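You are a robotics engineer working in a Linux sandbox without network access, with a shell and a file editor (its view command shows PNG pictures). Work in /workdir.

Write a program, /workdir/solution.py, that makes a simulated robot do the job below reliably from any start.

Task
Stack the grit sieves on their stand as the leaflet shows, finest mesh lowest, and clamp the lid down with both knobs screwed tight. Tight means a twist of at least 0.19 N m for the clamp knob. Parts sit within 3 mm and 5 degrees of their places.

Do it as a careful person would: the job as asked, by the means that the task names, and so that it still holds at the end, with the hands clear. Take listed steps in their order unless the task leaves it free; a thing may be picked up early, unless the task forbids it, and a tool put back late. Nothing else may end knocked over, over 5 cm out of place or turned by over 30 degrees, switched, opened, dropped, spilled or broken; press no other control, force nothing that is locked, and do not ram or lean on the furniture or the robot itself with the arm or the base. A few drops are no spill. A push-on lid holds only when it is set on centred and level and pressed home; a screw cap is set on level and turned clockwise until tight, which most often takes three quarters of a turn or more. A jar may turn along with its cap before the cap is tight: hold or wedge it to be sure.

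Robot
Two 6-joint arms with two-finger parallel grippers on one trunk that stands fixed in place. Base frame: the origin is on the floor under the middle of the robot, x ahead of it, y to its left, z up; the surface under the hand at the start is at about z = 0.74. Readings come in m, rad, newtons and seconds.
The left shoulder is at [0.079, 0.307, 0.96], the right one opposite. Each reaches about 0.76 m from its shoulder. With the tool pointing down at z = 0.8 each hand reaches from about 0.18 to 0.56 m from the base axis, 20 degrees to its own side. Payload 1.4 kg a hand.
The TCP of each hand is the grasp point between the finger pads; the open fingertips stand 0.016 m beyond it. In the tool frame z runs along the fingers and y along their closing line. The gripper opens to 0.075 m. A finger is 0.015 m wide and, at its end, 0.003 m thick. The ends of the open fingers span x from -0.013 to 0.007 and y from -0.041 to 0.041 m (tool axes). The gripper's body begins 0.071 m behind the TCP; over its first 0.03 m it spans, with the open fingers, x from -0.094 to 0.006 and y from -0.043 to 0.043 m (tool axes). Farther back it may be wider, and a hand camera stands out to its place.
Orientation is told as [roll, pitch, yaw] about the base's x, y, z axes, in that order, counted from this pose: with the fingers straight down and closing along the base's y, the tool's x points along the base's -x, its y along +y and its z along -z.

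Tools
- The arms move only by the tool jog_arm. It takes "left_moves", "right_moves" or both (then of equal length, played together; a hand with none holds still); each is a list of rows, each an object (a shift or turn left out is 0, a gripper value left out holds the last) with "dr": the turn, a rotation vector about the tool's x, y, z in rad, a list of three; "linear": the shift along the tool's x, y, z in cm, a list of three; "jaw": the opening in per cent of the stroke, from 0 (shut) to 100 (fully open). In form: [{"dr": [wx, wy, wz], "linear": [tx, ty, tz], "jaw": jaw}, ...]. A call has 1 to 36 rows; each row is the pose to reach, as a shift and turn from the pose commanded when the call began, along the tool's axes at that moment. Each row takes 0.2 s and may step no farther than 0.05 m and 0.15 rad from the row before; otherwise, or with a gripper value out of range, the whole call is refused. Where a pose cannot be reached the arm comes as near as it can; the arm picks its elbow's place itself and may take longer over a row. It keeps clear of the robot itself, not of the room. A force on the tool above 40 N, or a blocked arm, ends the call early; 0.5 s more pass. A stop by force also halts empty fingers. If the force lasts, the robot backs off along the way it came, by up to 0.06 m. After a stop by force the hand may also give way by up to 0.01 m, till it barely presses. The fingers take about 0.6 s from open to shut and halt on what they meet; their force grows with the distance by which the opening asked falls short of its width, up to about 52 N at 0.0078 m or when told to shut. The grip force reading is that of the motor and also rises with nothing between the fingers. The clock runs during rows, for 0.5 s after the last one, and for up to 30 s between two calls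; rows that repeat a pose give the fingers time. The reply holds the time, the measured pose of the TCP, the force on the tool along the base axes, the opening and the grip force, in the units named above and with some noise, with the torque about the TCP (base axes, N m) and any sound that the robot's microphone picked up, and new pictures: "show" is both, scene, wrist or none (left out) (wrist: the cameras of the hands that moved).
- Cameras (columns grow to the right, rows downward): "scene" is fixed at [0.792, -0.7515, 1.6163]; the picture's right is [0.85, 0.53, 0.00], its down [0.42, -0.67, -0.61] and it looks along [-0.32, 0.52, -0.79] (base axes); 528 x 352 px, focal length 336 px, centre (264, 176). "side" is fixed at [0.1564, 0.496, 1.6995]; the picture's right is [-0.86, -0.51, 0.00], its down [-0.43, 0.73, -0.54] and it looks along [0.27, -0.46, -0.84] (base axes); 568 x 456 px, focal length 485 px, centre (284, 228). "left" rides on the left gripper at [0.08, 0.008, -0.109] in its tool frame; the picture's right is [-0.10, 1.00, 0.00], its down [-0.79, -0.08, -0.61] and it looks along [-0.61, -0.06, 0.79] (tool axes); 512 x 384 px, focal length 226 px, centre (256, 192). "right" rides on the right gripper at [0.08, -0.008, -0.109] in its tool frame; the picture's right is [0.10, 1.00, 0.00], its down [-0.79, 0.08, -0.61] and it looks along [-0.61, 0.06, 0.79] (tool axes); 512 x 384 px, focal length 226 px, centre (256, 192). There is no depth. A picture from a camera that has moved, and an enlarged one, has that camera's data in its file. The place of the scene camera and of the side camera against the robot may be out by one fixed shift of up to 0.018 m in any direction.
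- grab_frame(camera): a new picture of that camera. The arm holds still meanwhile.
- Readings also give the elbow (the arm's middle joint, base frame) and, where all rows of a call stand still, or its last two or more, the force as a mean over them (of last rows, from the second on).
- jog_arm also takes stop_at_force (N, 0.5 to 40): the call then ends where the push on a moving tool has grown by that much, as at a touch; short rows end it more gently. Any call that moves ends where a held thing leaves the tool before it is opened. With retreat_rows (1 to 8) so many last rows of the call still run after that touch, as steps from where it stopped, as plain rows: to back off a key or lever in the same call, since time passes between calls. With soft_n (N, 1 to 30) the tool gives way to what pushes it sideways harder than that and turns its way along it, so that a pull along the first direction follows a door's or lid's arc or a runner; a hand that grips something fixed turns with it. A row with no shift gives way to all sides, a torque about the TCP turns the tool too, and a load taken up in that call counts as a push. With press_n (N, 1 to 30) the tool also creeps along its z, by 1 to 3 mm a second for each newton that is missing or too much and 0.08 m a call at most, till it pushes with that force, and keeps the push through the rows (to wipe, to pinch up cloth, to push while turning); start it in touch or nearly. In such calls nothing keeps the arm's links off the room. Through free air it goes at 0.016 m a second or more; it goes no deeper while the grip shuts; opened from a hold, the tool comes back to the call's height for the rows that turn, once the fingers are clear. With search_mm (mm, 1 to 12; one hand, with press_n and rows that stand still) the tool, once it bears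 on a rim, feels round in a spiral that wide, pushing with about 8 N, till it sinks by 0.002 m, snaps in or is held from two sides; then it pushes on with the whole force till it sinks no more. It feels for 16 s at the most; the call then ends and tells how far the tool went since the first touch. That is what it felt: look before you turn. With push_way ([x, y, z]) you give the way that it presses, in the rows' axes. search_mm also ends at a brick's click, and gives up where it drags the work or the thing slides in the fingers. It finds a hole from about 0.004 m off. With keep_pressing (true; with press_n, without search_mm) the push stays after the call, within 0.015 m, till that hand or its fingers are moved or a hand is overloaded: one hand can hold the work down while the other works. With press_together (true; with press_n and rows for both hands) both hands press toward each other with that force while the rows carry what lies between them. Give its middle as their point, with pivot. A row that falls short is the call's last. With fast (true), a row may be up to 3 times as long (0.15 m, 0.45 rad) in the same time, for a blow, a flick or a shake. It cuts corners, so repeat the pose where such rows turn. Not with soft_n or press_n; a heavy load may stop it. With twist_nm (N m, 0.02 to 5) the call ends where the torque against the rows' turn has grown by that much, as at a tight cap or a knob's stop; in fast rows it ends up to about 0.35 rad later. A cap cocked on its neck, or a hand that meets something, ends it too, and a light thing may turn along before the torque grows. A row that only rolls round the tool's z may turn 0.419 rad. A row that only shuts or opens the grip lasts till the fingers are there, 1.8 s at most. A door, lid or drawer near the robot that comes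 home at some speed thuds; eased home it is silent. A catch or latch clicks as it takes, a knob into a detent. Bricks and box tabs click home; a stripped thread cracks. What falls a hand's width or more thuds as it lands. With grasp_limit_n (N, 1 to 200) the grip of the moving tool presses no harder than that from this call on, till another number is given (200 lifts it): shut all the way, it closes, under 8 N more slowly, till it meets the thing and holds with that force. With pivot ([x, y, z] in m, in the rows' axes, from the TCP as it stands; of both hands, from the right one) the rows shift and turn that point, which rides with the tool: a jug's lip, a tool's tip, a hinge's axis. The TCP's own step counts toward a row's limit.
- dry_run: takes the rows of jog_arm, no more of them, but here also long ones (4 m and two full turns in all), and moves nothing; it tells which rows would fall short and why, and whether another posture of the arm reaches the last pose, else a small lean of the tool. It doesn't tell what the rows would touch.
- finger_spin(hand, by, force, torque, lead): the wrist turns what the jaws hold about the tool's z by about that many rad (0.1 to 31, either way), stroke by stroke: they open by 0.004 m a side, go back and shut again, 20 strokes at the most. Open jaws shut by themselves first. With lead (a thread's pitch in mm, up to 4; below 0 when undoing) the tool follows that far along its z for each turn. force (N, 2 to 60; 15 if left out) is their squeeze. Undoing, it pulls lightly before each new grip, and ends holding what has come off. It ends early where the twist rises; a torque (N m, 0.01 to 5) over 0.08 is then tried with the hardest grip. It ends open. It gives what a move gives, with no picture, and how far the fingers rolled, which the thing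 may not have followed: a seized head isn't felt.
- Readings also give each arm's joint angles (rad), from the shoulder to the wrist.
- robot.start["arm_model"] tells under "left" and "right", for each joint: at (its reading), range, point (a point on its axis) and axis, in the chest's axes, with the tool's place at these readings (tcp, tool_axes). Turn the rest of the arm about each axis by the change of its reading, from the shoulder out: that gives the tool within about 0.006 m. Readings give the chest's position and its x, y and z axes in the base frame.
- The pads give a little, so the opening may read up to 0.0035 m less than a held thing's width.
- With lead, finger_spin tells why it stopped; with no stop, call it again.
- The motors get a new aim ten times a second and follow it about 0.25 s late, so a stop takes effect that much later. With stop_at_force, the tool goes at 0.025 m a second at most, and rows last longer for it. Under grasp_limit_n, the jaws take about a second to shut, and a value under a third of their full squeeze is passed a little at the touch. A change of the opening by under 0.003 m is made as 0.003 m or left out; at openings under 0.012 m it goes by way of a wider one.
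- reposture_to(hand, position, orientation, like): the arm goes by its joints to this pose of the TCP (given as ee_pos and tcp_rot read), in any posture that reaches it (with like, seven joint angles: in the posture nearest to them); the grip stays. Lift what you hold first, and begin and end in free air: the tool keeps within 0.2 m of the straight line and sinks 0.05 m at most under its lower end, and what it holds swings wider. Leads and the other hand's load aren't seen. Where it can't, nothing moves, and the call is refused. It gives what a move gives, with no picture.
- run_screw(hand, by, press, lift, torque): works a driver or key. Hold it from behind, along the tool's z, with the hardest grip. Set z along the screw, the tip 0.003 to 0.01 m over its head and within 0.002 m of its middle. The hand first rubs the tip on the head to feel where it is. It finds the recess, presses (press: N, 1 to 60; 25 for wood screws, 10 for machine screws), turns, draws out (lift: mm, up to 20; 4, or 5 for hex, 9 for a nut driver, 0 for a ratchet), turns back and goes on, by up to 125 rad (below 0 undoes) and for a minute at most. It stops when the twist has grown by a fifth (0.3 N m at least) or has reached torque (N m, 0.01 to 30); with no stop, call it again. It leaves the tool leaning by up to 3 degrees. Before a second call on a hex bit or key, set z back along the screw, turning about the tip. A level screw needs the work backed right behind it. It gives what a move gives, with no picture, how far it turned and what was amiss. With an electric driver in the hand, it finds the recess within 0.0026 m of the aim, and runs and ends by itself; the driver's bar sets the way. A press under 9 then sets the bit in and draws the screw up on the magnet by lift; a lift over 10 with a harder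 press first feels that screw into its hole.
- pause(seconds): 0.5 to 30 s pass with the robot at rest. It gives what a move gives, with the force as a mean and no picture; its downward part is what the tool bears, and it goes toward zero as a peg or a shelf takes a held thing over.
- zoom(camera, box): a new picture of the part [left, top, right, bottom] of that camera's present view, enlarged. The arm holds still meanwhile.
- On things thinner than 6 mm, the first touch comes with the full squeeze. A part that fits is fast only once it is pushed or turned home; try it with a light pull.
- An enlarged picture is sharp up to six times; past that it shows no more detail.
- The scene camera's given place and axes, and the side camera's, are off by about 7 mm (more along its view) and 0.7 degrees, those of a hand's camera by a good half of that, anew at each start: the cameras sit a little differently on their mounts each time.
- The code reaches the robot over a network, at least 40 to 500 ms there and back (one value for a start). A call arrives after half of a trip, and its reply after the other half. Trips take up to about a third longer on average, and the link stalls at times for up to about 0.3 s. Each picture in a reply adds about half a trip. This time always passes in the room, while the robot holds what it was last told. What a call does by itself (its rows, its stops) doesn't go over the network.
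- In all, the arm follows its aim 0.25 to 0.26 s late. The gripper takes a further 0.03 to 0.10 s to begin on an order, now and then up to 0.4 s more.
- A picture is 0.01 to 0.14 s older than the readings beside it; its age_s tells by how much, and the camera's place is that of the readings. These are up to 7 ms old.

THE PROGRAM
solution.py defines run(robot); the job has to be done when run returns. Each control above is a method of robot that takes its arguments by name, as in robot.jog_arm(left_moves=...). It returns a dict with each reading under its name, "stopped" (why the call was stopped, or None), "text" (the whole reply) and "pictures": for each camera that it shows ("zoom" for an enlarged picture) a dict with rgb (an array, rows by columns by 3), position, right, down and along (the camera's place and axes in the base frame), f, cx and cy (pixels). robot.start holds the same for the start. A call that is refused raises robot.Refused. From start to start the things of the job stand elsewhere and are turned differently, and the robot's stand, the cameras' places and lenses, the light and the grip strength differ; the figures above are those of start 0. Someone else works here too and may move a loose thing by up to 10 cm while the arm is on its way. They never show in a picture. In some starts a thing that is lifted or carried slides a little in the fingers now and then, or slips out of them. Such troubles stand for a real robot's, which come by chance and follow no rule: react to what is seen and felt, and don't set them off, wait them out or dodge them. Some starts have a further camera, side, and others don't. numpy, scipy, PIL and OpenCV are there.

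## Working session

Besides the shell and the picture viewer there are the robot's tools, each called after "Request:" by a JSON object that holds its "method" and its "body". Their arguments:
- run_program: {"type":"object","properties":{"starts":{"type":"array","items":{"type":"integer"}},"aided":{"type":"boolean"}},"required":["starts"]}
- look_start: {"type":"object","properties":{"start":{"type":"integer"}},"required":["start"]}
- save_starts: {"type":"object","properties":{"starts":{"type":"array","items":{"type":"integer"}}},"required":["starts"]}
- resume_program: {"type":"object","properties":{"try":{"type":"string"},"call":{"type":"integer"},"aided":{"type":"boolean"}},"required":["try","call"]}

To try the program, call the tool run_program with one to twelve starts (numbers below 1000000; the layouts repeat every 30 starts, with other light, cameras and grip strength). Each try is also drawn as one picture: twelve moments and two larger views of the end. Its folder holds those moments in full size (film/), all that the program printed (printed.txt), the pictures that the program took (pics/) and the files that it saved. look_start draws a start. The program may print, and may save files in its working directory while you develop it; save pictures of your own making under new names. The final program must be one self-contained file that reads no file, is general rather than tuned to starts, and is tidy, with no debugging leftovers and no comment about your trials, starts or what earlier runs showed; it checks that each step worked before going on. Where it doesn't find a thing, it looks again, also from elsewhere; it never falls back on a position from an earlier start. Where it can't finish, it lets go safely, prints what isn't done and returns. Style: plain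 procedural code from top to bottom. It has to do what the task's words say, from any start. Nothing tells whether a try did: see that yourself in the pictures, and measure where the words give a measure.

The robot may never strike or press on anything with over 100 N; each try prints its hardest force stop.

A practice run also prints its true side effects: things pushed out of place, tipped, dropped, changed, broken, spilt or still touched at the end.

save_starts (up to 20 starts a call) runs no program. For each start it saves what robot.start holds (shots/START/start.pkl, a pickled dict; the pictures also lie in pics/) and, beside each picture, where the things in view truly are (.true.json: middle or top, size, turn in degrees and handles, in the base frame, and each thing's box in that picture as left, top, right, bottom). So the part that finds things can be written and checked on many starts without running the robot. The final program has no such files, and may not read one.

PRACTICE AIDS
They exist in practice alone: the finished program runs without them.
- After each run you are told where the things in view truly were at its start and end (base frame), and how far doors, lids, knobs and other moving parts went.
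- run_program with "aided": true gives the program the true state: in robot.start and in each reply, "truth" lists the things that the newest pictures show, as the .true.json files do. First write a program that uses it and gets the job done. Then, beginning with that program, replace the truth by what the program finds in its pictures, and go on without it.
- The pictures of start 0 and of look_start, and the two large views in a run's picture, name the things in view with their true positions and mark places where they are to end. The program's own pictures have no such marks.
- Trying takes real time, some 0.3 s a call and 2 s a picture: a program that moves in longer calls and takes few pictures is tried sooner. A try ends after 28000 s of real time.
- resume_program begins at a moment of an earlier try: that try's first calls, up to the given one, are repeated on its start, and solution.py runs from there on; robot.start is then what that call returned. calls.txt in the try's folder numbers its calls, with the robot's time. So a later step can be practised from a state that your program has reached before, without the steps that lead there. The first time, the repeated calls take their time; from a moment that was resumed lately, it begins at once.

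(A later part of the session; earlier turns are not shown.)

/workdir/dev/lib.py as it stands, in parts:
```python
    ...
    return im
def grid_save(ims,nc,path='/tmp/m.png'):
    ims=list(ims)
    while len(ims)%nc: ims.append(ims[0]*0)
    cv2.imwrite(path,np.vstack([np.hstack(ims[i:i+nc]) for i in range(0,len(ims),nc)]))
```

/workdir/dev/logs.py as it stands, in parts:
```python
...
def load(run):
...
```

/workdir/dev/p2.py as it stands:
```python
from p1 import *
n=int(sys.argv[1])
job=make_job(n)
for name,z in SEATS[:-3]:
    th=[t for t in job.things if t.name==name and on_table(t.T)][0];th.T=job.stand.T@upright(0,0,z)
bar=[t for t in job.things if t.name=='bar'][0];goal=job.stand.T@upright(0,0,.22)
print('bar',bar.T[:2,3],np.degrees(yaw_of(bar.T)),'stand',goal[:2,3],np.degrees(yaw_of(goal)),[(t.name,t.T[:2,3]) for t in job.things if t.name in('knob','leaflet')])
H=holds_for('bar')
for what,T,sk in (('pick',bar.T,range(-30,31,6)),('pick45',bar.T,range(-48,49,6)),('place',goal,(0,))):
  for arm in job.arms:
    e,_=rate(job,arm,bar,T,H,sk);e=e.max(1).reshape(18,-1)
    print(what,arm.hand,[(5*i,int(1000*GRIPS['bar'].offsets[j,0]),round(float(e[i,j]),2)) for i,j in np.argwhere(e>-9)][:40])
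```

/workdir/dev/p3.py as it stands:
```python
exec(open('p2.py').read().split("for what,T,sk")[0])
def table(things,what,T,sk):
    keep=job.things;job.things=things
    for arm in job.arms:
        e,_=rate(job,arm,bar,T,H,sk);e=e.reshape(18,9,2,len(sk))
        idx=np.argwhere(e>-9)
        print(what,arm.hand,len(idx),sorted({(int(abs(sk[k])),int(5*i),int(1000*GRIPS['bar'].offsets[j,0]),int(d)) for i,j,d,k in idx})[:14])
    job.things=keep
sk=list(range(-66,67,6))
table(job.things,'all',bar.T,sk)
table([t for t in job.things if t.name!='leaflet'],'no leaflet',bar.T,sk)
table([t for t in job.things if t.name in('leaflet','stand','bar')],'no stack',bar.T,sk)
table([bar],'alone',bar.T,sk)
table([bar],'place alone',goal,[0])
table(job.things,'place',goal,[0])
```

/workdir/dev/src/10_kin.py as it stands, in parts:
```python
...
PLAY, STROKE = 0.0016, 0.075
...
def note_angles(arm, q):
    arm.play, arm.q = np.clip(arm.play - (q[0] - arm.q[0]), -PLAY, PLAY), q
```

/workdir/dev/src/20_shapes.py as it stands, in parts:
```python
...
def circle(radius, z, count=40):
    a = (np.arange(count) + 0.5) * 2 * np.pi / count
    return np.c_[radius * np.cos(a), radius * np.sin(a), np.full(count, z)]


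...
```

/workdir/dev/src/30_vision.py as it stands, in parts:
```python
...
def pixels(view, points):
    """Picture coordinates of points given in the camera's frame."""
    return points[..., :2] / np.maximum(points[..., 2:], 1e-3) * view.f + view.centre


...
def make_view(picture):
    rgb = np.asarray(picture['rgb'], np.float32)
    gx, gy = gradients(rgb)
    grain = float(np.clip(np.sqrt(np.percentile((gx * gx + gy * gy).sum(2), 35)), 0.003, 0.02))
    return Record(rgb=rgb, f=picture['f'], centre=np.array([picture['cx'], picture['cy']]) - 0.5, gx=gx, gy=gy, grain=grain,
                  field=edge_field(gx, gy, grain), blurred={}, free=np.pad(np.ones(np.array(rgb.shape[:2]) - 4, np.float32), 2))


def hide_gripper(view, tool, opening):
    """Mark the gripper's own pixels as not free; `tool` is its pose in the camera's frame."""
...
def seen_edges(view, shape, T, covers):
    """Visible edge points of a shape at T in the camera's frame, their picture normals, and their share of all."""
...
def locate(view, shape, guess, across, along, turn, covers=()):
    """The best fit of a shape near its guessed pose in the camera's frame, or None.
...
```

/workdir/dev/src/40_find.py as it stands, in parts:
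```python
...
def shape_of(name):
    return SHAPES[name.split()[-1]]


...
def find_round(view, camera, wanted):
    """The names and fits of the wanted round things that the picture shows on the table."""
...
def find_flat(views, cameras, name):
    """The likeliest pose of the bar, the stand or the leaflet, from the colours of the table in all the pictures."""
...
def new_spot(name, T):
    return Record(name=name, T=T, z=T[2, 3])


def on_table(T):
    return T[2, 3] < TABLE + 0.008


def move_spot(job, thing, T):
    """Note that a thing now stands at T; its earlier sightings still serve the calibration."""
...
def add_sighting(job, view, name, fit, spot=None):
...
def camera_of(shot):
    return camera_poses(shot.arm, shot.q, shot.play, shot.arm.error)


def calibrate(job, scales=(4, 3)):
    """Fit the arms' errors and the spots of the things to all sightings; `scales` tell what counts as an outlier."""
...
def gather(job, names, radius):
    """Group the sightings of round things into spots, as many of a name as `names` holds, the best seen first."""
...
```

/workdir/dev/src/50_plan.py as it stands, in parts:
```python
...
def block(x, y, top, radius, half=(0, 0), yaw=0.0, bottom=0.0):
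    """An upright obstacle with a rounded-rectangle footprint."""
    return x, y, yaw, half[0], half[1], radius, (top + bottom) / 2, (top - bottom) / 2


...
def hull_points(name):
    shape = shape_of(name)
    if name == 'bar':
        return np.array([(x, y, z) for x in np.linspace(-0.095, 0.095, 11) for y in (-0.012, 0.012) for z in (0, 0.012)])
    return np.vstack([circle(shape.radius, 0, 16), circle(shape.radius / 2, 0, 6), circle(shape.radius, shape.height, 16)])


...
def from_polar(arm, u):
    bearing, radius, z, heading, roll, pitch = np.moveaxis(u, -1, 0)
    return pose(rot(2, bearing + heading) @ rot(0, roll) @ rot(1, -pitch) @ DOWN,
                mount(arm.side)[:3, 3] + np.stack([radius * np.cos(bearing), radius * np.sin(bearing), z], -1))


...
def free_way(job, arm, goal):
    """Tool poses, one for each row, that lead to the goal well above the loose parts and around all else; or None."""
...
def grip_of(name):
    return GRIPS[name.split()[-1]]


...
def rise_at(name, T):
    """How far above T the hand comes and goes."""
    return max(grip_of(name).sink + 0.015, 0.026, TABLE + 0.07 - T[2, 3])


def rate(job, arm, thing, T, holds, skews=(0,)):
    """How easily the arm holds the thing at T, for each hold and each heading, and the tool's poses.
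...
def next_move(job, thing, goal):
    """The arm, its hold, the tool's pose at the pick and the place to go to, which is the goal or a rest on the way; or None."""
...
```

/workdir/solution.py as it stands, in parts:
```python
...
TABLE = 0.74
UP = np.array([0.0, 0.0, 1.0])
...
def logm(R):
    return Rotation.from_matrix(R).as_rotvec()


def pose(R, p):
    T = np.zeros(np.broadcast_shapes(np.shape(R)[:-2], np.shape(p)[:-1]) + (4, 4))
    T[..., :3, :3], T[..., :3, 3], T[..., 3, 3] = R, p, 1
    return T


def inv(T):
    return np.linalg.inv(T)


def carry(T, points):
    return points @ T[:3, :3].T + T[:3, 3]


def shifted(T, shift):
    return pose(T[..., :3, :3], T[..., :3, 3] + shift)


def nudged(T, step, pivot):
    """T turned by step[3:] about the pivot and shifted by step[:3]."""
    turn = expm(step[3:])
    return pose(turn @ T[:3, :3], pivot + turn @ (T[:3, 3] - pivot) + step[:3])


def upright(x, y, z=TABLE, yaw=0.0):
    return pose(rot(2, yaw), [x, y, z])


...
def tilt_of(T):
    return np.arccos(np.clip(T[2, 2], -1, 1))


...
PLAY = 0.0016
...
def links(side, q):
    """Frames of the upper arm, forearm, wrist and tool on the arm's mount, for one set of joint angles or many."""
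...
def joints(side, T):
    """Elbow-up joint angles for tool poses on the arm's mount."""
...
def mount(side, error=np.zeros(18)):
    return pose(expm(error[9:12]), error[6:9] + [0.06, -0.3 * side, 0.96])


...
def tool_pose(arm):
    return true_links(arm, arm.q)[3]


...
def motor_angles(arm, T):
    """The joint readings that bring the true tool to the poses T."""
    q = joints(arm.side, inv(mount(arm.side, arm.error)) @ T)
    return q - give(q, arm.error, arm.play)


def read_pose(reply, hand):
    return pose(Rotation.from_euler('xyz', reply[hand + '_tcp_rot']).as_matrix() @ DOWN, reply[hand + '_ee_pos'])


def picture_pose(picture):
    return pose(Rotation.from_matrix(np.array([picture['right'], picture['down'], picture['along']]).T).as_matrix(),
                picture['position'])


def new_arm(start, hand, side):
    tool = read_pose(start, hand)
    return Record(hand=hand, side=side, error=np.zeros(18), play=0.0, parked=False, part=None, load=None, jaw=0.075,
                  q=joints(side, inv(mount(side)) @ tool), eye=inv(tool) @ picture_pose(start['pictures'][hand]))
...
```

```bash
cd /workdir/dev
cat > src/60_move.py <<'EOF'


# ---------------------------------------------------------------- moving and looking

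def jog(job, arm, targets, jaw=None, **options):
    """Send the arm through poses of its readings; returns why it was stopped, if it was."""
    grip = {} if jaw is None else {'jaw': 100 * jaw / STROKE}
    for first in range(0, len(targets), 36):
        batch = np.array(targets[first:first + 36])
        rows = [{'dr': logm(step[:3, :3]).tolist(), 'linear': (100 * step[:3, 3]).tolist(), **grip}
                for step in inv(arm.command) @ batch]
        reply = job.robot.jog_arm(**{arm.hand + '_moves': rows}, **options)
        reached = read_pose(reply, arm.hand)
        trace('jog', arm.hand[0], len(rows), jaw, options or '', 'err', 1000 * (reached[:3, 3] - batch[-1][:3, 3]), 'F', reply[arm.hand + '_force'], 'M', reply[arm.hand + '_torque'], 'w', 1000 * reply[arm.hand + '_grip_width'], reply['stopped'] or '', level=2)  #dev
        for T in [reached] if reply['stopped'] else [*batch[:-3], reached]:
            note_angles(arm, joints(arm.side, inv(mount(arm.side)) @ T))
        astray = reply['stopped'] or np.linalg.norm(reached[:3, 3] - batch[-1][:3, 3]) > 0.015
        arm.command, arm.width, arm.parked = reached if astray else batch[-1], reply[arm.hand + '_grip_width'], False
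        if reply['stopped']:
            return reply['stopped']
    return None


def follow(job, arm, poses, jaw=None, **options):
    """Take the true tool through the poses, making up for the play of the first joint."""
    q = motor_angles(arm, np.array(poses))
    play, bearing = arm.play, arm.q[0]
    for row in q:
        if abs(row[0] - bearing) > 0.0004:
            play, bearing = -np.sign(row[0] - bearing) * PLAY, row[0]
        row[0] += arm.play - play
    return jog(job, arm, mount(arm.side) @ links(arm.side, q)[3], jaw, **options)


def straight(job, arm, goal, step=0.01, settle=2, **options):
    """Move the tool along a line and let it settle."""
    start = tool_pose(arm)
    change = np.r_[goal[:3, 3] - start[:3, 3], logm(goal[:3, :3] @ start[:3, :3].T)]
    count = int(max(np.linalg.norm(change[:3]) / step, np.linalg.norm(change[3:]) / 0.08)) + 1
    shares = np.minimum(np.arange(1, count + settle + 1) / count, 1)
    return follow(job, arm, [nudged(start, share * change, start[:3, 3]) for share in shares], **options)


def set_jaw(job, arm, opening):
    return jog(job, arm, [arm.command] * 4, opening)


def perch(arm, outward, radius, z, pitch, twist=0):
    """A tool pose from its bearing and heading in degrees toward the arm's own side."""
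    return from_polar(arm, np.array([-arm.side * np.radians(outward), radius, z - 0.96, -arm.side * np.radians(twist), 0,
                                     np.radians(pitch)]))


def travel(job, arm, goal, jaw=None):
    """Go to the pose by a free way, with the other arm out of the way; returns whether it got there."""
    for other in job.arms:
        if other is not arm and not park(job, other):
            return False
    return go(job, arm, goal, jaw)


def go(job, arm, goal, jaw=None):
    way = free_way(job, arm, goal)
    return way is not None and not follow(job, arm, [*way, goal, goal], jaw)


def park(job, arm):
    if not arm.parked:
        arm.parked = go(job, arm, perch(arm, 45, 0.22, 1.04, 15))
    return arm.parked


def shoot(job, arm, box):
    picture = job.robot.zoom(camera=arm.hand, box=[int(edge) for edge in box])['pictures']['zoom']
    note_angles(arm, joints(arm.side, inv(mount(arm.side)) @ picture_pose(picture) @ inv(arm.lens.T)))
    view = make_view(picture)
    view.arm, view.q, view.play = arm, arm.q, arm.play
    return view


def look(job, arm, points=None, box=None):
    """A view from the hand's camera: enlarged to the box or to take in the points, else whole."""
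    size = arm.lens.size
    if points is not None:
        uv = np.clip(pixels(arm.lens, carry(inv(camera_of(Record(arm=arm, q=arm.q, play=arm.play))), points)), 0, size)
        span = size * np.clip(((uv.max(0) - uv.min(0) + 28) / size).max(), 0.25, 1)
        corner = np.clip((uv.max(0) + uv.min(0) - span) / 2, 0, size - span)
        box = np.r_[corner, corner + span]
    view = shoot(job, arm, (0, 0, *size) if box is None else box)
    hide_gripper(view, inv(arm.eye), arm.width + 0.002 * (arm.part is not None))
    return view


def covers_for(job, view, but):
    """The shapes and poses, in the camera's frame, of the things near the hand that may hide others."""
    arm, camera = view.arm, camera_of(view)
    covers = [(shape_of(thing.name), inv(camera) @ thing.T) for thing in job.things
              if thing is not but and thing is not arm.part and thing.name != 'leaflet'
              and np.linalg.norm(thing.T[:2, 3] - camera[:2, 3]) < 0.3]
    return covers + ([(shape_of(arm.part.name), inv(arm.hold @ arm.eye))] if arm.part and arm.part is not but else [])


def sight(job, view, thing, T, across, along, turn):
    """The fit of a thing that should be near T, with its pose in the room as `world`; None if it isn't seen there."""
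    fit = locate(view, shape_of(thing.name), inv(camera_of(view)) @ T, across, along, turn, covers_for(job, view, thing))
    if fit:
        fit.world = camera_of(view) @ fit.T
    snap(view, thing, T, fit, covers_for(job, view, thing))  #dev
    return fit if fit and fit.score > 0.25 else None
EOF
cat > src/70_survey.py <<'EOF'


# ---------------------------------------------------------------- surveying the table

ROUND_PARTS = ['pan', 'collar', 'lid', 'knob', 'knob'] + 4 * ['frame'] + [c + ' insert' for c in ('red', 'yellow', 'green', 'blue')]
LOOKOUTS = ((35, 0.36, 1.04, 18, 0), (15, 0.36, 1.04, 22, -45), (0, 0.45, 1.04, 32, 0), (-20, 0.36, 1.04, 22, 45),
            (-40, 0.36, 1.04, 20, 0), (-25, 0.2, 1.03, 6, 0), (20, 0.2, 1.03, 6, 0))
MORE_LOOKOUTS = ((55, 0.3, 1.04, 12, 0), (25, 0.44, 1.04, 30, 10), (0, 0.3, 1.04, 12, 0), (-25, 0.44, 1.04, 30, -10),
                 (-55, 0.28, 1.04, 12, 0), (-10, 0.3, 1.04, 8, -70), (0, 0.3, 1.04, 8, 70))
HALVES = (0, 0, 272, 204), (240, 0, 512, 204)


def find_eye(job, arm):
    """Measure where the camera sits on the tool from the open fingers in its picture; returns whether that worked."""
    fit = locate(shoot(job, arm, (156, 125, 356, 275)), OPEN_FINGERS, inv(arm.lens.T), 0.003, 0.008, 0.006)
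    trace('eye', arm.hand, fit and fit.score, fit and 1000 * (inv(fit.T) - arm.lens.T)[:3, 3])  #dev
    if fit and fit.score > 0.55:
        arm.eye = inv(fit.T)
    return arm.eye is not arm.lens.T


def build_map(job, views):
    """Find the things in the survey's views and calibrate the arms by them; returns the names that are missing."""
    job.sightings = []
    for view in views:
        for name, fit in view.found:
            add_sighting(job, view, name, fit)
    gather(job, ROUND_PARTS, 0.06)
    calibrate(job, (60, 30, 15, 8, 4))
    job.things = gather(job, ROUND_PARTS, 0.015)
    calibrate(job)
    for name in ('stand', 'bar', 'leaflet'):
        T = find_flat(views, [camera_of(view) for view in views], name)
        if T is not None:
            thing = new_spot(name, T)
            fits = [(view, locate(view, SHAPES[name], inv(camera_of(view)) @ T, 0.004, 0.004, 0.025)) for view in views]
            fits = [(view, fit) for view, fit in fits if fit and fit.share > 0.35 and fit.score > 0.3]
            for view, fit in fits:
                add_sighting(job, view, name, fit, thing)
            job.things += [thing] if fits else []
    calibrate(job)
    missing = ROUND_PARTS + ['stand', 'bar', 'leaflet']
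    for thing in job.things:
        if sum(s.score for s in job.sightings if s.spot is thing) > 0.5:
            missing.remove(thing.name)
    return missing


def survey(job):
    """Look over the table with both hands, again from other places if something is missing; returns what still is."""
    for arm in job.arms:
        go(job, arm, perch(arm, -np.degrees(arm.q[0]), 0.22, 1.03, 12), STROKE)
    views = []
    for lookouts in (LOOKOUTS, MORE_LOOKOUTS):
        for arm in job.arms:
            for lookout in lookouts:
                if travel(job, arm, perch(arm, *lookout)) and (arm.eye is not arm.lens.T or find_eye(job, arm)):
                    for box in HALVES:
                        views.append(look(job, arm, box=box))
                        views[-1].found = find_round(views[-1], camera_of(views[-1]), sorted(set(ROUND_PARTS)))
        missing = build_map(job, views)
        if not missing:
            break
    names = [thing.name for thing in job.things]
    missing = [name for name in missing if names.count(name) < max(ROUND_PARTS.count(name), 1)]
    if not missing:
        job.stand = job.things[names.index('stand')]
        job.area = cv2.convexHull(np.float32([thing.T[:2, 3] for thing in job.things if thing.name != 'leaflet']))
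        job.sides = [block(0.6, y, TABLE + 0.14, 0, (0.4, 0.5)) for y in (job.area[..., 1].min() - 0.64, job.area[..., 1].max() + 0.64)]
    return missing
EOF
cat > devlog.py <<'EOF'


import pickle, time, traceback, sys
_TR = open('trace.txt', 'w'); _SN = [0]; _T0 = time.time(); _CALLS = [0]; _LAST = {}
def _fmt(x):
    if isinstance(x, (float, np.floating)): return '%.3g' % x if abs(x) < 1 else '%.1f' % x
    if isinstance(x, (np.ndarray, list, tuple)): return '[' + ' '.join(_fmt(v if not isinstance(v, (float, np.floating)) else round(float(v), 3)) for v in x) + ']'
    return str(x)
def trace(*a, level=1):
    print(('%d ' % _CALLS[0]) + '  ' * (level - 1) + ' '.join(_fmt(x) for x in a), file=_TR, flush=True)
def snap(view, thing, T, fit, covers):
    im = view.rgb[:, :, ::-1].astype(np.uint8).copy()
    if fit:
        for a in pixels(view, seen_edges(view, shape_of(thing.name), fit.T, covers)[0]):
            cv2.circle(im, tuple(np.round(a * 16).astype(int)), 8, (0, 255, 0), -1, cv2.LINE_AA, 4)
    name = 'v%04d_%d.jpg' % (_CALLS[0], _SN[0]); _SN[0] += 1
    if SNAPS: cv2.imwrite(name, im)
    sd = fit and 1000 * np.sqrt(np.diag(camera_of(view)[:3, :3] @ np.linalg.inv(fit.info + np.diag([1e4] * 3 + [1e3] * 3))[:3, :3] @ camera_of(view)[:3, :3].T))
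    trace('see', thing.name, *(('none',) if not fit else ('sc %.2f sh %.2f' % (fit.score, fit.share), 'd', np.round(1000 * (fit.world - T)[:3, 3], 1), 'tilt %.1f' % np.degrees(tilt_of(fit.world)), 'sd', np.round(sd, 1))), name, level=2)
SNAPS = True
LOG = []
def _strip(r):
    r = dict(r)
    r['pictures'] = {k: {a: b for a, b in p.items() if a != 'rgb'} for k, p in r.get('pictures', {}).items()}
    return r
class Spy:
    def __init__(s, robot):
        s._r = robot; s.start = robot.start; s.Refused = robot.Refused; LOG.append(('start', {}, _strip(robot.start)))
    def __getattr__(s, name):
        def f(**kw):
            _CALLS[0] += 1
            r = getattr(s._r, name)(**kw); LOG.append((name, kw, _strip(r)))
            if r.get('truth'): _LAST['truth'] = r['truth']
            for line in r.get('text', '').split('\n'):
                if 'sound' in line or 'heard' in line: trace('SOUND', line)
            return r
        return f
_run = run
def run(robot):
    try: _run(Spy(robot))
    except Exception: print(traceback.format_exc()[-1200:]); trace(traceback.format_exc())
    finally: trace('real time', time.time() - _T0, 'cpu', time.process_time()); pickle.dump(LOG, open('log.pkl', 'wb'))
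EOF
cat > build.py <<'EOF'
import glob,sys
"""python build.py [final | extra.py ...]"""
text=''.join(open(f).read() for f in sorted(glob.glob('/workdir/dev/src/*.py')))
if sys.argv[1:]==['final']:
    text=''.join(l for l in text.splitlines(True) if not l.rstrip().endswith('#dev'))
else:
    text+=''.join('\n\n'+open(f).read() for f in sys.argv[1:])+open('/workdir/dev/devlog.py').read()
compile(text,'solution.py','exec')
open('/workdir/solution.py','w').write(text)
print(text.count('\n'),'lines')
EOF
cat > src/80_handle.py <<'EOF'


# ---------------------------------------------------------------- taking and setting down

def corners(thing, T):
    return carry(T, hull_points(thing.name))


def levelled(thing, T, heading):
    """The pose T with its x axis toward the heading: a round thing may be turned freely, the bar end for end."""
    if shape_of(thing.name).round:
        y = np.cross(T[:3, 2], heading)
        y /= np.linalg.norm(y)
        return pose(np.array([np.cross(y, T[:3, 2]), y, T[:3, 2]]).T, T[:3, 3])
    return T if T[:3, 0] @ heading > 0 else T @ upright(0, 0, 0, np.pi)


def heading_of(tool):
    return np.cross(tool[:3, 1], UP)


def check_hold(job, view):
    """Measure how the part sits in the fingers; returns whether it is there."""
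    arm = view.arm
    tool = camera_of(view) @ inv(arm.eye)
    fit = sight(job, view, arm.part, tool @ inv(arm.hold), 0.002, 0.002, 0.04)
    if fit:
        arm.hold = inv(levelled(arm.part, fit.world, heading_of(tool))) @ tool
    return fit is not None


def take(job, thing, move):
    """Pick the thing up as planned; returns whether it is in the hand."""
    arm, grip, name = move.arm, grip_of(thing.name), thing.name
    planned, tool, rise = thing.T, move.tool, rise_at(name, thing.T)
    hover = shape_of(name).height - grip.tip + 0.01
    if not travel(job, arm, shifted(tool, UP * rise), grip.opening):
        return False
    for height, doubt in ((hover, 0.005), (0, 0.002)):
        view = look(job, arm, corners(thing, thing.T))
        fit = sight(job, view, thing, thing.T, doubt, doubt, 0.02)
        if not fit:
            return False
        add_sighting(job, view, name, fit, thing)
        calibrate(job)
        seen = camera_of(view) @ fit.T
        tool = shifted(move.tool, (seen[:3, 3] + thing.T[:3, 3]) / 2 - planned[:3, 3])
        if not height:
            straight(job, arm, shifted(tool, UP * hover), settle=0)
        if straight(job, arm, shifted(tool, UP * height), stop_at_force=None if height else 12):
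            return False
    set_jaw(job, arm, 0)
    trace('width', 1000 * arm.width)  #dev
    arm.part, arm.hold = thing, move.hold
    straight(job, arm, shifted(tool, UP * rise))
    return check_hold(job, look(job, arm, corners(thing, tool_pose(arm) @ inv(arm.hold))))


def put(job, arm, place, host):
    """Set the held part down at the place, lined up with the host under it; returns whether it was let go there."""
    thing, grip = arm.part, grip_of(arm.part.name)
    ease, tools = rate(job, arm, thing, place, arm.hold[None])
    if ease.max() == -np.inf:
        return False
    tool = tools[0, ease.argmax()]
    aim = tool @ inv(arm.hold)
    rise = rise_at(thing.name, place)
    if not travel(job, arm, shifted(tool, UP * rise)):
        return False
    if host:
        over = aim[:3, 3] - host.T[:3, 3]
        for attempt in range(6):
            held = tool_pose(arm) @ inv(arm.hold)
            view = look(job, arm, np.vstack([corners(thing, held), corners(thing, aim)]))
            if not check_hold(job, view):
                return False
            fit = sight(job, view, host, host.T, 0.002, 0.003, 0.01)
            if not fit:
                return False
            aim = pose(aim[:3, :3], fit.world[:3, 3] + over)
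            miss = (tool_pose(arm) @ inv(arm.hold) - aim)[:3, 3]
            trace('miss', np.round(1000 * miss, 1))  #dev
            if miss[2] < grip.sink + 0.008 and np.hypot(*miss[:2]) < 0.0007:
                break
            straight(job, arm, shifted(aim, UP * (grip.sink + 0.005)) @ arm.hold, step=0.006, settle=3)
    straight(job, arm, shifted(aim, -UP * 0.001) @ arm.hold, step=0.004, stop_at_force=10)
    trace('down', np.round(1000 * (tool_pose(arm) @ inv(arm.hold) - aim)[:3, 3], 1))  #dev
    set_jaw(job, arm, grip.opening)
    arm.part = None
    move_spot(job, thing, place)
    straight(job, arm, shifted(tool_pose(arm), UP * rise))
    view = look(job, arm, corners(thing, place))
    fit = sight(job, view, thing, aim, 0.002, 0.003, 0.03)
    if fit:
        add_sighting(job, view, thing.name, fit, thing)
        calibrate(job)
    return fit is not None
EOF
cat > x1.py <<'EOF'
def run(robot):
    job = Record(robot=robot, arms=[new_arm(robot.start, 'left', -1.0), new_arm(robot.start, 'right', 1.0)], things=[], sightings=[], sides=[])
    missing = survey(job)
    trace('missing', missing, [(t.name, t.T[:2, 3]) for t in job.things])
    if missing: return
    SEATS=[('pan',.016)]+[x for k,c in enumerate(('red','yellow','green','blue')) for x in (('frame',.042+.028*k),(c+' insert',.05+.028*k))]+[('collar',.154),('lid',.19)]
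    host = job.stand
    for name, z in SEATS:
        thing = min([t for t in job.things if t.name == name and on_table(t.T)], key=lambda t: np.linalg.norm(t.T[:2, 3] - job.stand.T[:2, 3]))
        for _ in range(3):
            goal = job.stand.T @ upright(0, 0, z)
            move = next_move(job, thing, goal)
            if not move or not take(job, thing, move) or not put(job, move.arm, move.place, host if move.place is goal else None):
                print('failed', name); return
            if move.place is goal: break
        if 'insert' not in name: host = thing
    for arm in job.arms: park(job, arm)
EOF
sed -i 's/stop_at_force=None if height else 12/**({} if height else {"stop_at_force": 12})/' src/80_handle.py; python build.py x1.py
```

```text
1239 lines
```

Request:
{"method": "run_program", "body": {"starts": [0], "aided": true}}

```text
start 0: the program ran to its end; ended at 122 s after 58 calls; force stops 0; side effects: none; picture: runs/009_start0/film.png
truly, at the start (base frame, m): sieve stand middle [0.46, -0.093, 0.863], turned -88.0 degrees; catch pan middle [0.406, 0.072, 0.757], turned -90.0 degrees; sieve frame middle [0.612, -0.028, 0.758], turned -87.0 degrees; red mesh insert middle [0.544, -0.282, 0.752], turned 84.0 degrees; sieve frame middle [0.613, 0.168, 0.758], turned 44.0 degrees; yellow mesh insert middle [0.353, -0.45, 0.752], turned 171.0 degrees; sieve frame middle [0.602, 0.314, 0.758], turned -63.0 degrees; green mesh insert middle [0.418, -0.265, 0.752], turned -100.0 degrees; sieve frame middle [0.396, 0.216, 0.758], turned 94.0 degrees; blue mesh insert middle [0.485, -0.412, 0.752], turned -91.0 degrees; filling collar middle [0.435, 0.42, 0.762], turned -5.0 degrees; sieve lid middle [0.6, -0.593,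 0.755], turned 14.0 degrees; clamp bar middle [0.312, -0.134, 0.746], turned 83.0 degrees; clamp knob middle [0.301, -0.288, 0.747], turned 163.0 degrees; clamp knob middle [0.461, -0.519, 0.747], turned 54.0 degrees; small blue echeveria middle [0.386, 0.771, 0.77], turned -90.0 degrees
truly, at the end (base frame, m): sieve stand middle [0.46, -0.093, 0.863], turned -88.0 degrees; catch pan middle [0.399, 0.048, 0.757], turned -64.0 degrees; sieve frame middle [0.612, -0.028, 0.758], turned -87.0 degrees; red mesh insert middle [0.544, -0.282, 0.752], turned 84.0 degrees; sieve frame middle [0.613, 0.168, 0.758], turned 44.0 degrees; yellow mesh insert middle [0.353, -0.45, 0.752], turned 171.0 degrees; sieve frame middle [0.602, 0.314, 0.758], turned -63.0 degrees; green mesh insert middle [0.418, -0.265, 0.752], turned -100.0 degrees; sieve frame middle [0.396, 0.216, 0.758], turned 94.0 degrees; blue mesh insert middle [0.485, -0.412, 0.752], turned -91.0 degrees; filling collar middle [0.435, 0.42, 0.762], turned -5.0 degrees; sieve lid middle [0.6, -0.593, 0.755], turned 14.0 degrees; clamp bar middle [0.312, -0.134, 0.746], turned 83.0 degrees; clamp knob middle [0.301, -0.288, 0.747], turned 163.0 degrees; clamp knob middle [0.461, -0.519, 0.747], turned 54.0 degrees
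failed pan
```

```bash
cd /workdir && wc -l solution.py dev/src/* && ls runs/009_start0 | head -30 && cut -c1-260 runs/009_start0/trace.txt | tail -22
```

```text
  1239 solution.py
   173 dev/src/10_kin.py
    56 dev/src/20_shapes.py
   204 dev/src/30_vision.py
   211 dev/src/40_find.py
   258 dev/src/50_plan.py
   109 dev/src/60_move.py
    70 dev/src/70_survey.py
    97 dev/src/80_handle.py
  2417 total
calls.txt
film
film.png
log.pkl
pics
printed.txt
solution.py
trace.txt
v0051_0.jpg
v0053_1.jpg
v0058_2.jpg
27   jog r 8 None  err [-0.601 -0.207 -0.266] F [0 -0.3 0.1] M [0 0.01 0.03] w 75.1 
28 eye right 0.838 [1.4 0.098 -4.7]
31   jog r 12 None  err [0.257 -0.749 0.088] F [-0.5 0.2 -0.5] M [0 0.02 0] w 75.1 
34   jog r 9 None  err [-0.604 1.1 -0.147] F [-1.3 -0.1 -1.2] M [0.02 -0.01 0.03] w 75.1 
37   jog r 9 None  err [0.58 0.901 0.355] F [-0.3 0.3 -1.3] M [0.04 0 0.02] w 75.1 
40   jog r 12 None  err [-0.08 -0.462 0.667] F [-0.1 -0.4 -0.7] M [0.02 -0.01 -0.01] w 75.1 
43   jog r 9 None  err [1.1 0.816 0.12] F [-0.4 0.5 1.1] M [0.04 0.04 0.03] w 75.1 
46   jog r 15 None  err [0.087 -0.425 0.414] F [-0.4 0.8 0.7] M [0 0.01 -0.05] w 75.1 
48 missing [] [[blue insert [0.486 -0.411]] [collar [0.433 0.425]] [frame [0.613 -0.026]] [frame [0.395 0.22]] [frame [0.6 0.319]] [frame [0.613 0.172]] [green insert [0.418 -0.264]] [knob [0.46 -0.518]] [knob [0.3 -0.287]] [lid [0.6 -0.592]] [pan [0.405 0.074
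48 plan pan left stops 0 ease 0.892 0.656 pitch 30.0 off [-0.007 -0.041] to [0.459 -0.091 0.756]
49   jog r 9 None  err [-0.22 0.818 -0.156] F [-0.1 0.1 0.2] M [0.01 -0.02 -0.02] w 75.1 
50   jog l 24 0.022  err [-0.92 -0.098 0.535] F [-0.3 0.2 -0.1] M [0.05 0.04 0.02] w 22.2 
51   see pan sc 0.70 sh 1.00 d [1.1 -0.2 2.1] tilt 0.1 sd [0.1 0 0.1] v0051_0.jpg
52   jog l 7 None  err [-0.715 0.059 1.1] F [0.3 0 0.5] M [0.02 -0.01 0.03] w 22.2 
53   see pan sc 0.70 sh 0.95 d [-0.2 -0.6 1.8] tilt 0.1 sd [0.1 0 0.1] v0053_1.jpg
54   jog l 1 None  err [-0.534 0.352 0.737] F [-0.1 -0.8 -0.5] M [0.02 -0.01 -0.01] w 22.2 
55   jog l 5 None {'stop_at_force': 12} err [-0.643 0.586 0.549] F [-0.5 -0.4 1.1] M [-0.02 0 -0.02] w 22.2 
56   jog l 4 0  err [-0.343 0.786 0.349] F [-0.2 0.2 0.3] M [0.11 0.02 0.07] w 2.6 
56 width 2.6
57   jog l 9 None  err [0.461 0.263 -1.4] F [0.7 -0.7 -0.9] M [-0.01 0 0.01] w 0 stopped in row 8 (left hand): the held thing left the tool; the commanded pose is now the measured one
58   see pan sc 0.06 sh 0.77 d [1.3 -0.9 4.7] tilt 1.7 sd [0.4 0.3 0.2] v0058_2.jpg
58 real time 103.9 cpu 31.2
```

```bash
cd /workdir && cat > dev/mv.py <<'EOF'
import sys,glob,cv2,numpy as np
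"""python mv.py run first last [cols] [scale] : montage of traced views"""
run,a,b=sys.argv[1],int(sys.argv[2]),int(sys.argv[3]);nc=int(sys.argv[4]) if len(sys.argv)>4 else 3;k=float(sys.argv[5]) if len(sys.argv)>5 else 1
fs=[f for f in sorted(glob.glob(f'/workdir/runs/{run}*/v*.jpg'),key=lambda f:int(f[:-4].split('_')[-1])) if a<=int(f.split('/v')[-1][:4])<=b]
ims=[]
for f in fs:
    im=cv2.resize(cv2.imread(f),(int(512*k),int(384*k)),interpolation=cv2.INTER_AREA if k<1 else cv2.INTER_CUBIC);cv2.putText(im,f.split('/')[-1][1:-4],(3,14),0,.5,(0,255,255),1);ims.append(im)
while len(ims)%nc: ims.append(ims[0]*0)
cv2.imwrite('/tmp/m.png',np.vstack([np.hstack(ims[i:i+nc]) for i in range(0,len(ims),nc)]))
EOF
python dev/mv.py 009 0 99; tail -5 runs/009_start0/calls.txt | cut -c1-200; python - <<'EOF'
import pickle
L=pickle.load(open('/workdir/runs/009_start0/log.pkl','rb'))
for i in (56,57): print([l for l in L[i][2]['text'].split('\n') if not l.startswith(('right','chest'))])
EOF
```

```text
54 114.4 s jog_arm
55 116.6 s jog_arm
56 118.5 s jog_arm
57 120.7 s jog_arm
58 121.1 s zoom
['time_s: 118.5', 'left_ee_pos: [0.3743, 0.0414, 0.7782]', 'left_tcp_rot: [-0.024, -0.524, -0.614]', 'left_force: [-0.2, 0.2, 0.3]', 'left_mean force: [-0.23, -0.23, 1.56]', 'left_torque: [0.11, 0.02, 0.07]', 'left_grip_width: 0.0026', 'left_grip_force: 52.4', 'left_joint angles: [0.686, 0.513, 0.0, 2.101, 0.003, 1.581, 0.063]', 'left_elbow: [0.1762, 0.205, 1.1899]', "left joints allow a turn about the tool's z of: [2.094, -2.094]"]
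['time_s: 120.7', 'left_ee_pos: [0.3762, 0.0423, 0.8465]', 'left_tcp_rot: [-0.024, -0.524, -0.613]', 'left_force: [0.7, -0.7, -0.9]', 'left_torque: [-0.01, 0.0, 0.01]', 'left_grip_width: 0.0', 'left_grip_force: 37.0', 'left_joint angles: [0.682, 0.349, 0.0, 2.009, 0.26, 1.581, 0.061]', 'left_elbow: [0.146, 0.2301, 1.2081]', "left joints allow a turn about the tool's z of: [2.094, -2.094]", 'stopped in row 8 (left hand): the held thing left the tool; the commanded pose is now the measured one']
```

View /tmp/m.png

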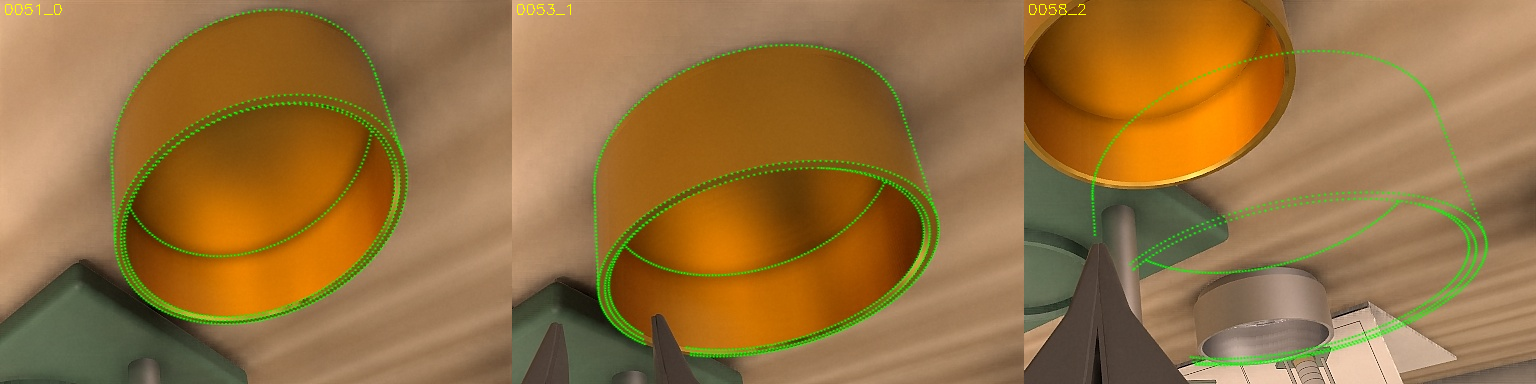

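```bash
cd /workdir/dev && cat > x2.py <<'EOF'
def run(robot):
    r=robot.start
    R=read_pose(r,'left')[:3,:3]
    def up(mm,n):
        nonlocal r
        r=robot.jog_arm(left_moves=[{'linear':(R.T@UP*mm/10*min(1,(i+1)/n)).tolist()} for i in range(n+1)])
        print(r['time_s'],r['left_grip_width'],r['left_grip_force'],r['left_force'],r['left_torque'],r['stopped'])
    robot.zoom(camera='left',box=[180,40,512,289])
    for mm,n in ((6,3),(0,4),(10,3),(0,8),(20,4),(30,3),(0,10),(30,3)):
        up(mm,n);robot.zoom(camera='left',box=[180,40,512,289])
EOF
python build.py x2.py; cat > mp.py <<'EOF'
import sys,glob,cv2,os,numpy as np
"""python mp.py run first last cols scale : montage of the raw pictures"""
run,a,b,nc,k=sys.argv[1],int(sys.argv[2]),int(sys.argv[3]),int(sys.argv[4]),float(sys.argv[5])
fs=sorted(glob.glob(f'/workdir/runs/{run}*/pics/*.png'),key=lambda f:int(os.path.basename(f).split('_')[0]))
fs=[f for f in fs if 'zoom' in f][a:b]
ims=[]
for f in fs:
    im=cv2.resize(cv2.imread(f),(int(512*k),int(384*k)),interpolation=cv2.INTER_AREA);cv2.putText(im,os.path.basename(f)[:-4],(3,14),0,.45,(0,255,255),1);ims.append(im)
while len(ims)%nc: ims.append(ims[0]*0)
cv2.imwrite('/tmp/m.png',np.vstack([np.hstack(ims[i:i+nc]) for i in range(0,len(ims),nc)]))
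EOF
```

```text
1232 lines
```

Request:
{"method": "resume_program", "body": {"try": "009_start0", "call": 56}}

```text
start 0: the program ran to its end; ended at 140 s after 17 calls; force stops 0; side effects: none; picture: runs/010_start0/film.png
truly, at the start (base frame, m): sieve stand middle [0.46, -0.093, 0.863], turned -88.0 degrees; catch pan middle [0.406, 0.072, 0.757], turned -90.0 degrees; sieve frame middle [0.612, -0.028, 0.758], turned -87.0 degrees; red mesh insert middle [0.544, -0.282, 0.752], turned 84.0 degrees; sieve frame middle [0.613, 0.168, 0.758], turned 44.0 degrees; yellow mesh insert middle [0.353, -0.45, 0.752], turned 171.0 degrees; sieve frame middle [0.602, 0.314, 0.758], turned -63.0 degrees; green mesh insert middle [0.418, -0.265, 0.752], turned -100.0 degrees; sieve frame middle [0.396, 0.216, 0.758], turned 94.0 degrees; blue mesh insert middle [0.485, -0.412, 0.752], turned -91.0 degrees; filling collar middle [0.435, 0.42, 0.762], turned -5.0 degrees; sieve lid middle [0.6, -0.593, 0.755], turned 14.0 degrees; clamp bar middle [0.312, -0.134, 0.746], turned 83.0 degrees; clamp knob middle [0.301, -0.288, 0.747], turned 163.0 degrees; clamp knob middle [0.461, -0.519, 0.747], turned 54.0 degrees; small blue echeveria middle [0.386, 0.771, 0.77], turned -90.0 degrees
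truly, at the end (base frame, m): sieve stand middle [0.46, -0.093, 0.863], turned -88.0 degrees; catch pan middle [0.39, 0.048, 0.757], turned -77.0 degrees; sieve frame middle [0.612, -0.028, 0.758], turned -87.0 degrees; red mesh insert middle [0.544, -0.282, 0.752], turned 84.0 degrees; sieve frame middle [0.613, 0.168, 0.758], turned 44.0 degrees; yellow mesh insert middle [0.353, -0.45, 0.752], turned 171.0 degrees; sieve frame middle [0.602, 0.314, 0.758], turned -63.0 degrees; green mesh insert middle [0.418, -0.265, 0.752], turned -100.0 degrees; sieve frame middle [0.396, 0.216, 0.758], turned 94.0 degrees; blue mesh insert middle [0.485, -0.412, 0.752], turned -91.0 degrees; filling collar middle [0.435, 0.42, 0.762], turned -5.0 degrees; sieve lid middle [0.6, -0.593, 0.755], turned 14.0 degrees; clamp bar middle [0.312, -0.134, 0.746], turned 83.0 degrees; clamp knob middle [0.301, -0.288, 0.747], turned 163.0 degrees; clamp knob middle [0.461, -0.519, 0.747], turned 54.0 degrees
120.8 0.0026 52.1 [0.1, -0.1, -1.2] [0.02, 0.01, 0.0] None
123.3 0.0026 51.8 [0.5, -0.1, -1.4] [-0.01, 0.02, 0.0] None
125.7 0.0026 51.7 [0.8, 0.1, -0.1] [-0.01, 0.02, 0.0] None
129.0 0.0026 51.8 [-0.4, 0.0, -0.7] [-0.05, 0.04, -0.01] None
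131.5 0.0026 51.8 [0.8, -0.8, -1.3] [0.0, 0.02, -0.01] None
133.6 0.0 37.3 [-0.4, 0.1, -1.1] [0.0, 0.0, -0.02] stopped in row 4 (left hand): the held thing left the tool; the commanded pose is now the measured one
137.3 0.0 36.3 [0.2, -0.9, -0.5] [0.0, 0.0, 0.01] None
139.7 0.0 37.3 [-0.1, 0.7, -0.7] [-0.02, 0.03, 0.01] None
```

```bash
cd /workdir/dev && python mp.py 010 -9 99 3 0.8; ls ../runs/010_start0/film
```

```text
00_0s.png
01_17s.png
02_28s.png
03_41s.png
04_53s.png
05_68s.png
06_75s.png
07_88s.png
08_104s.png
09_117s.png
10_132s.png
11_140s.png
```

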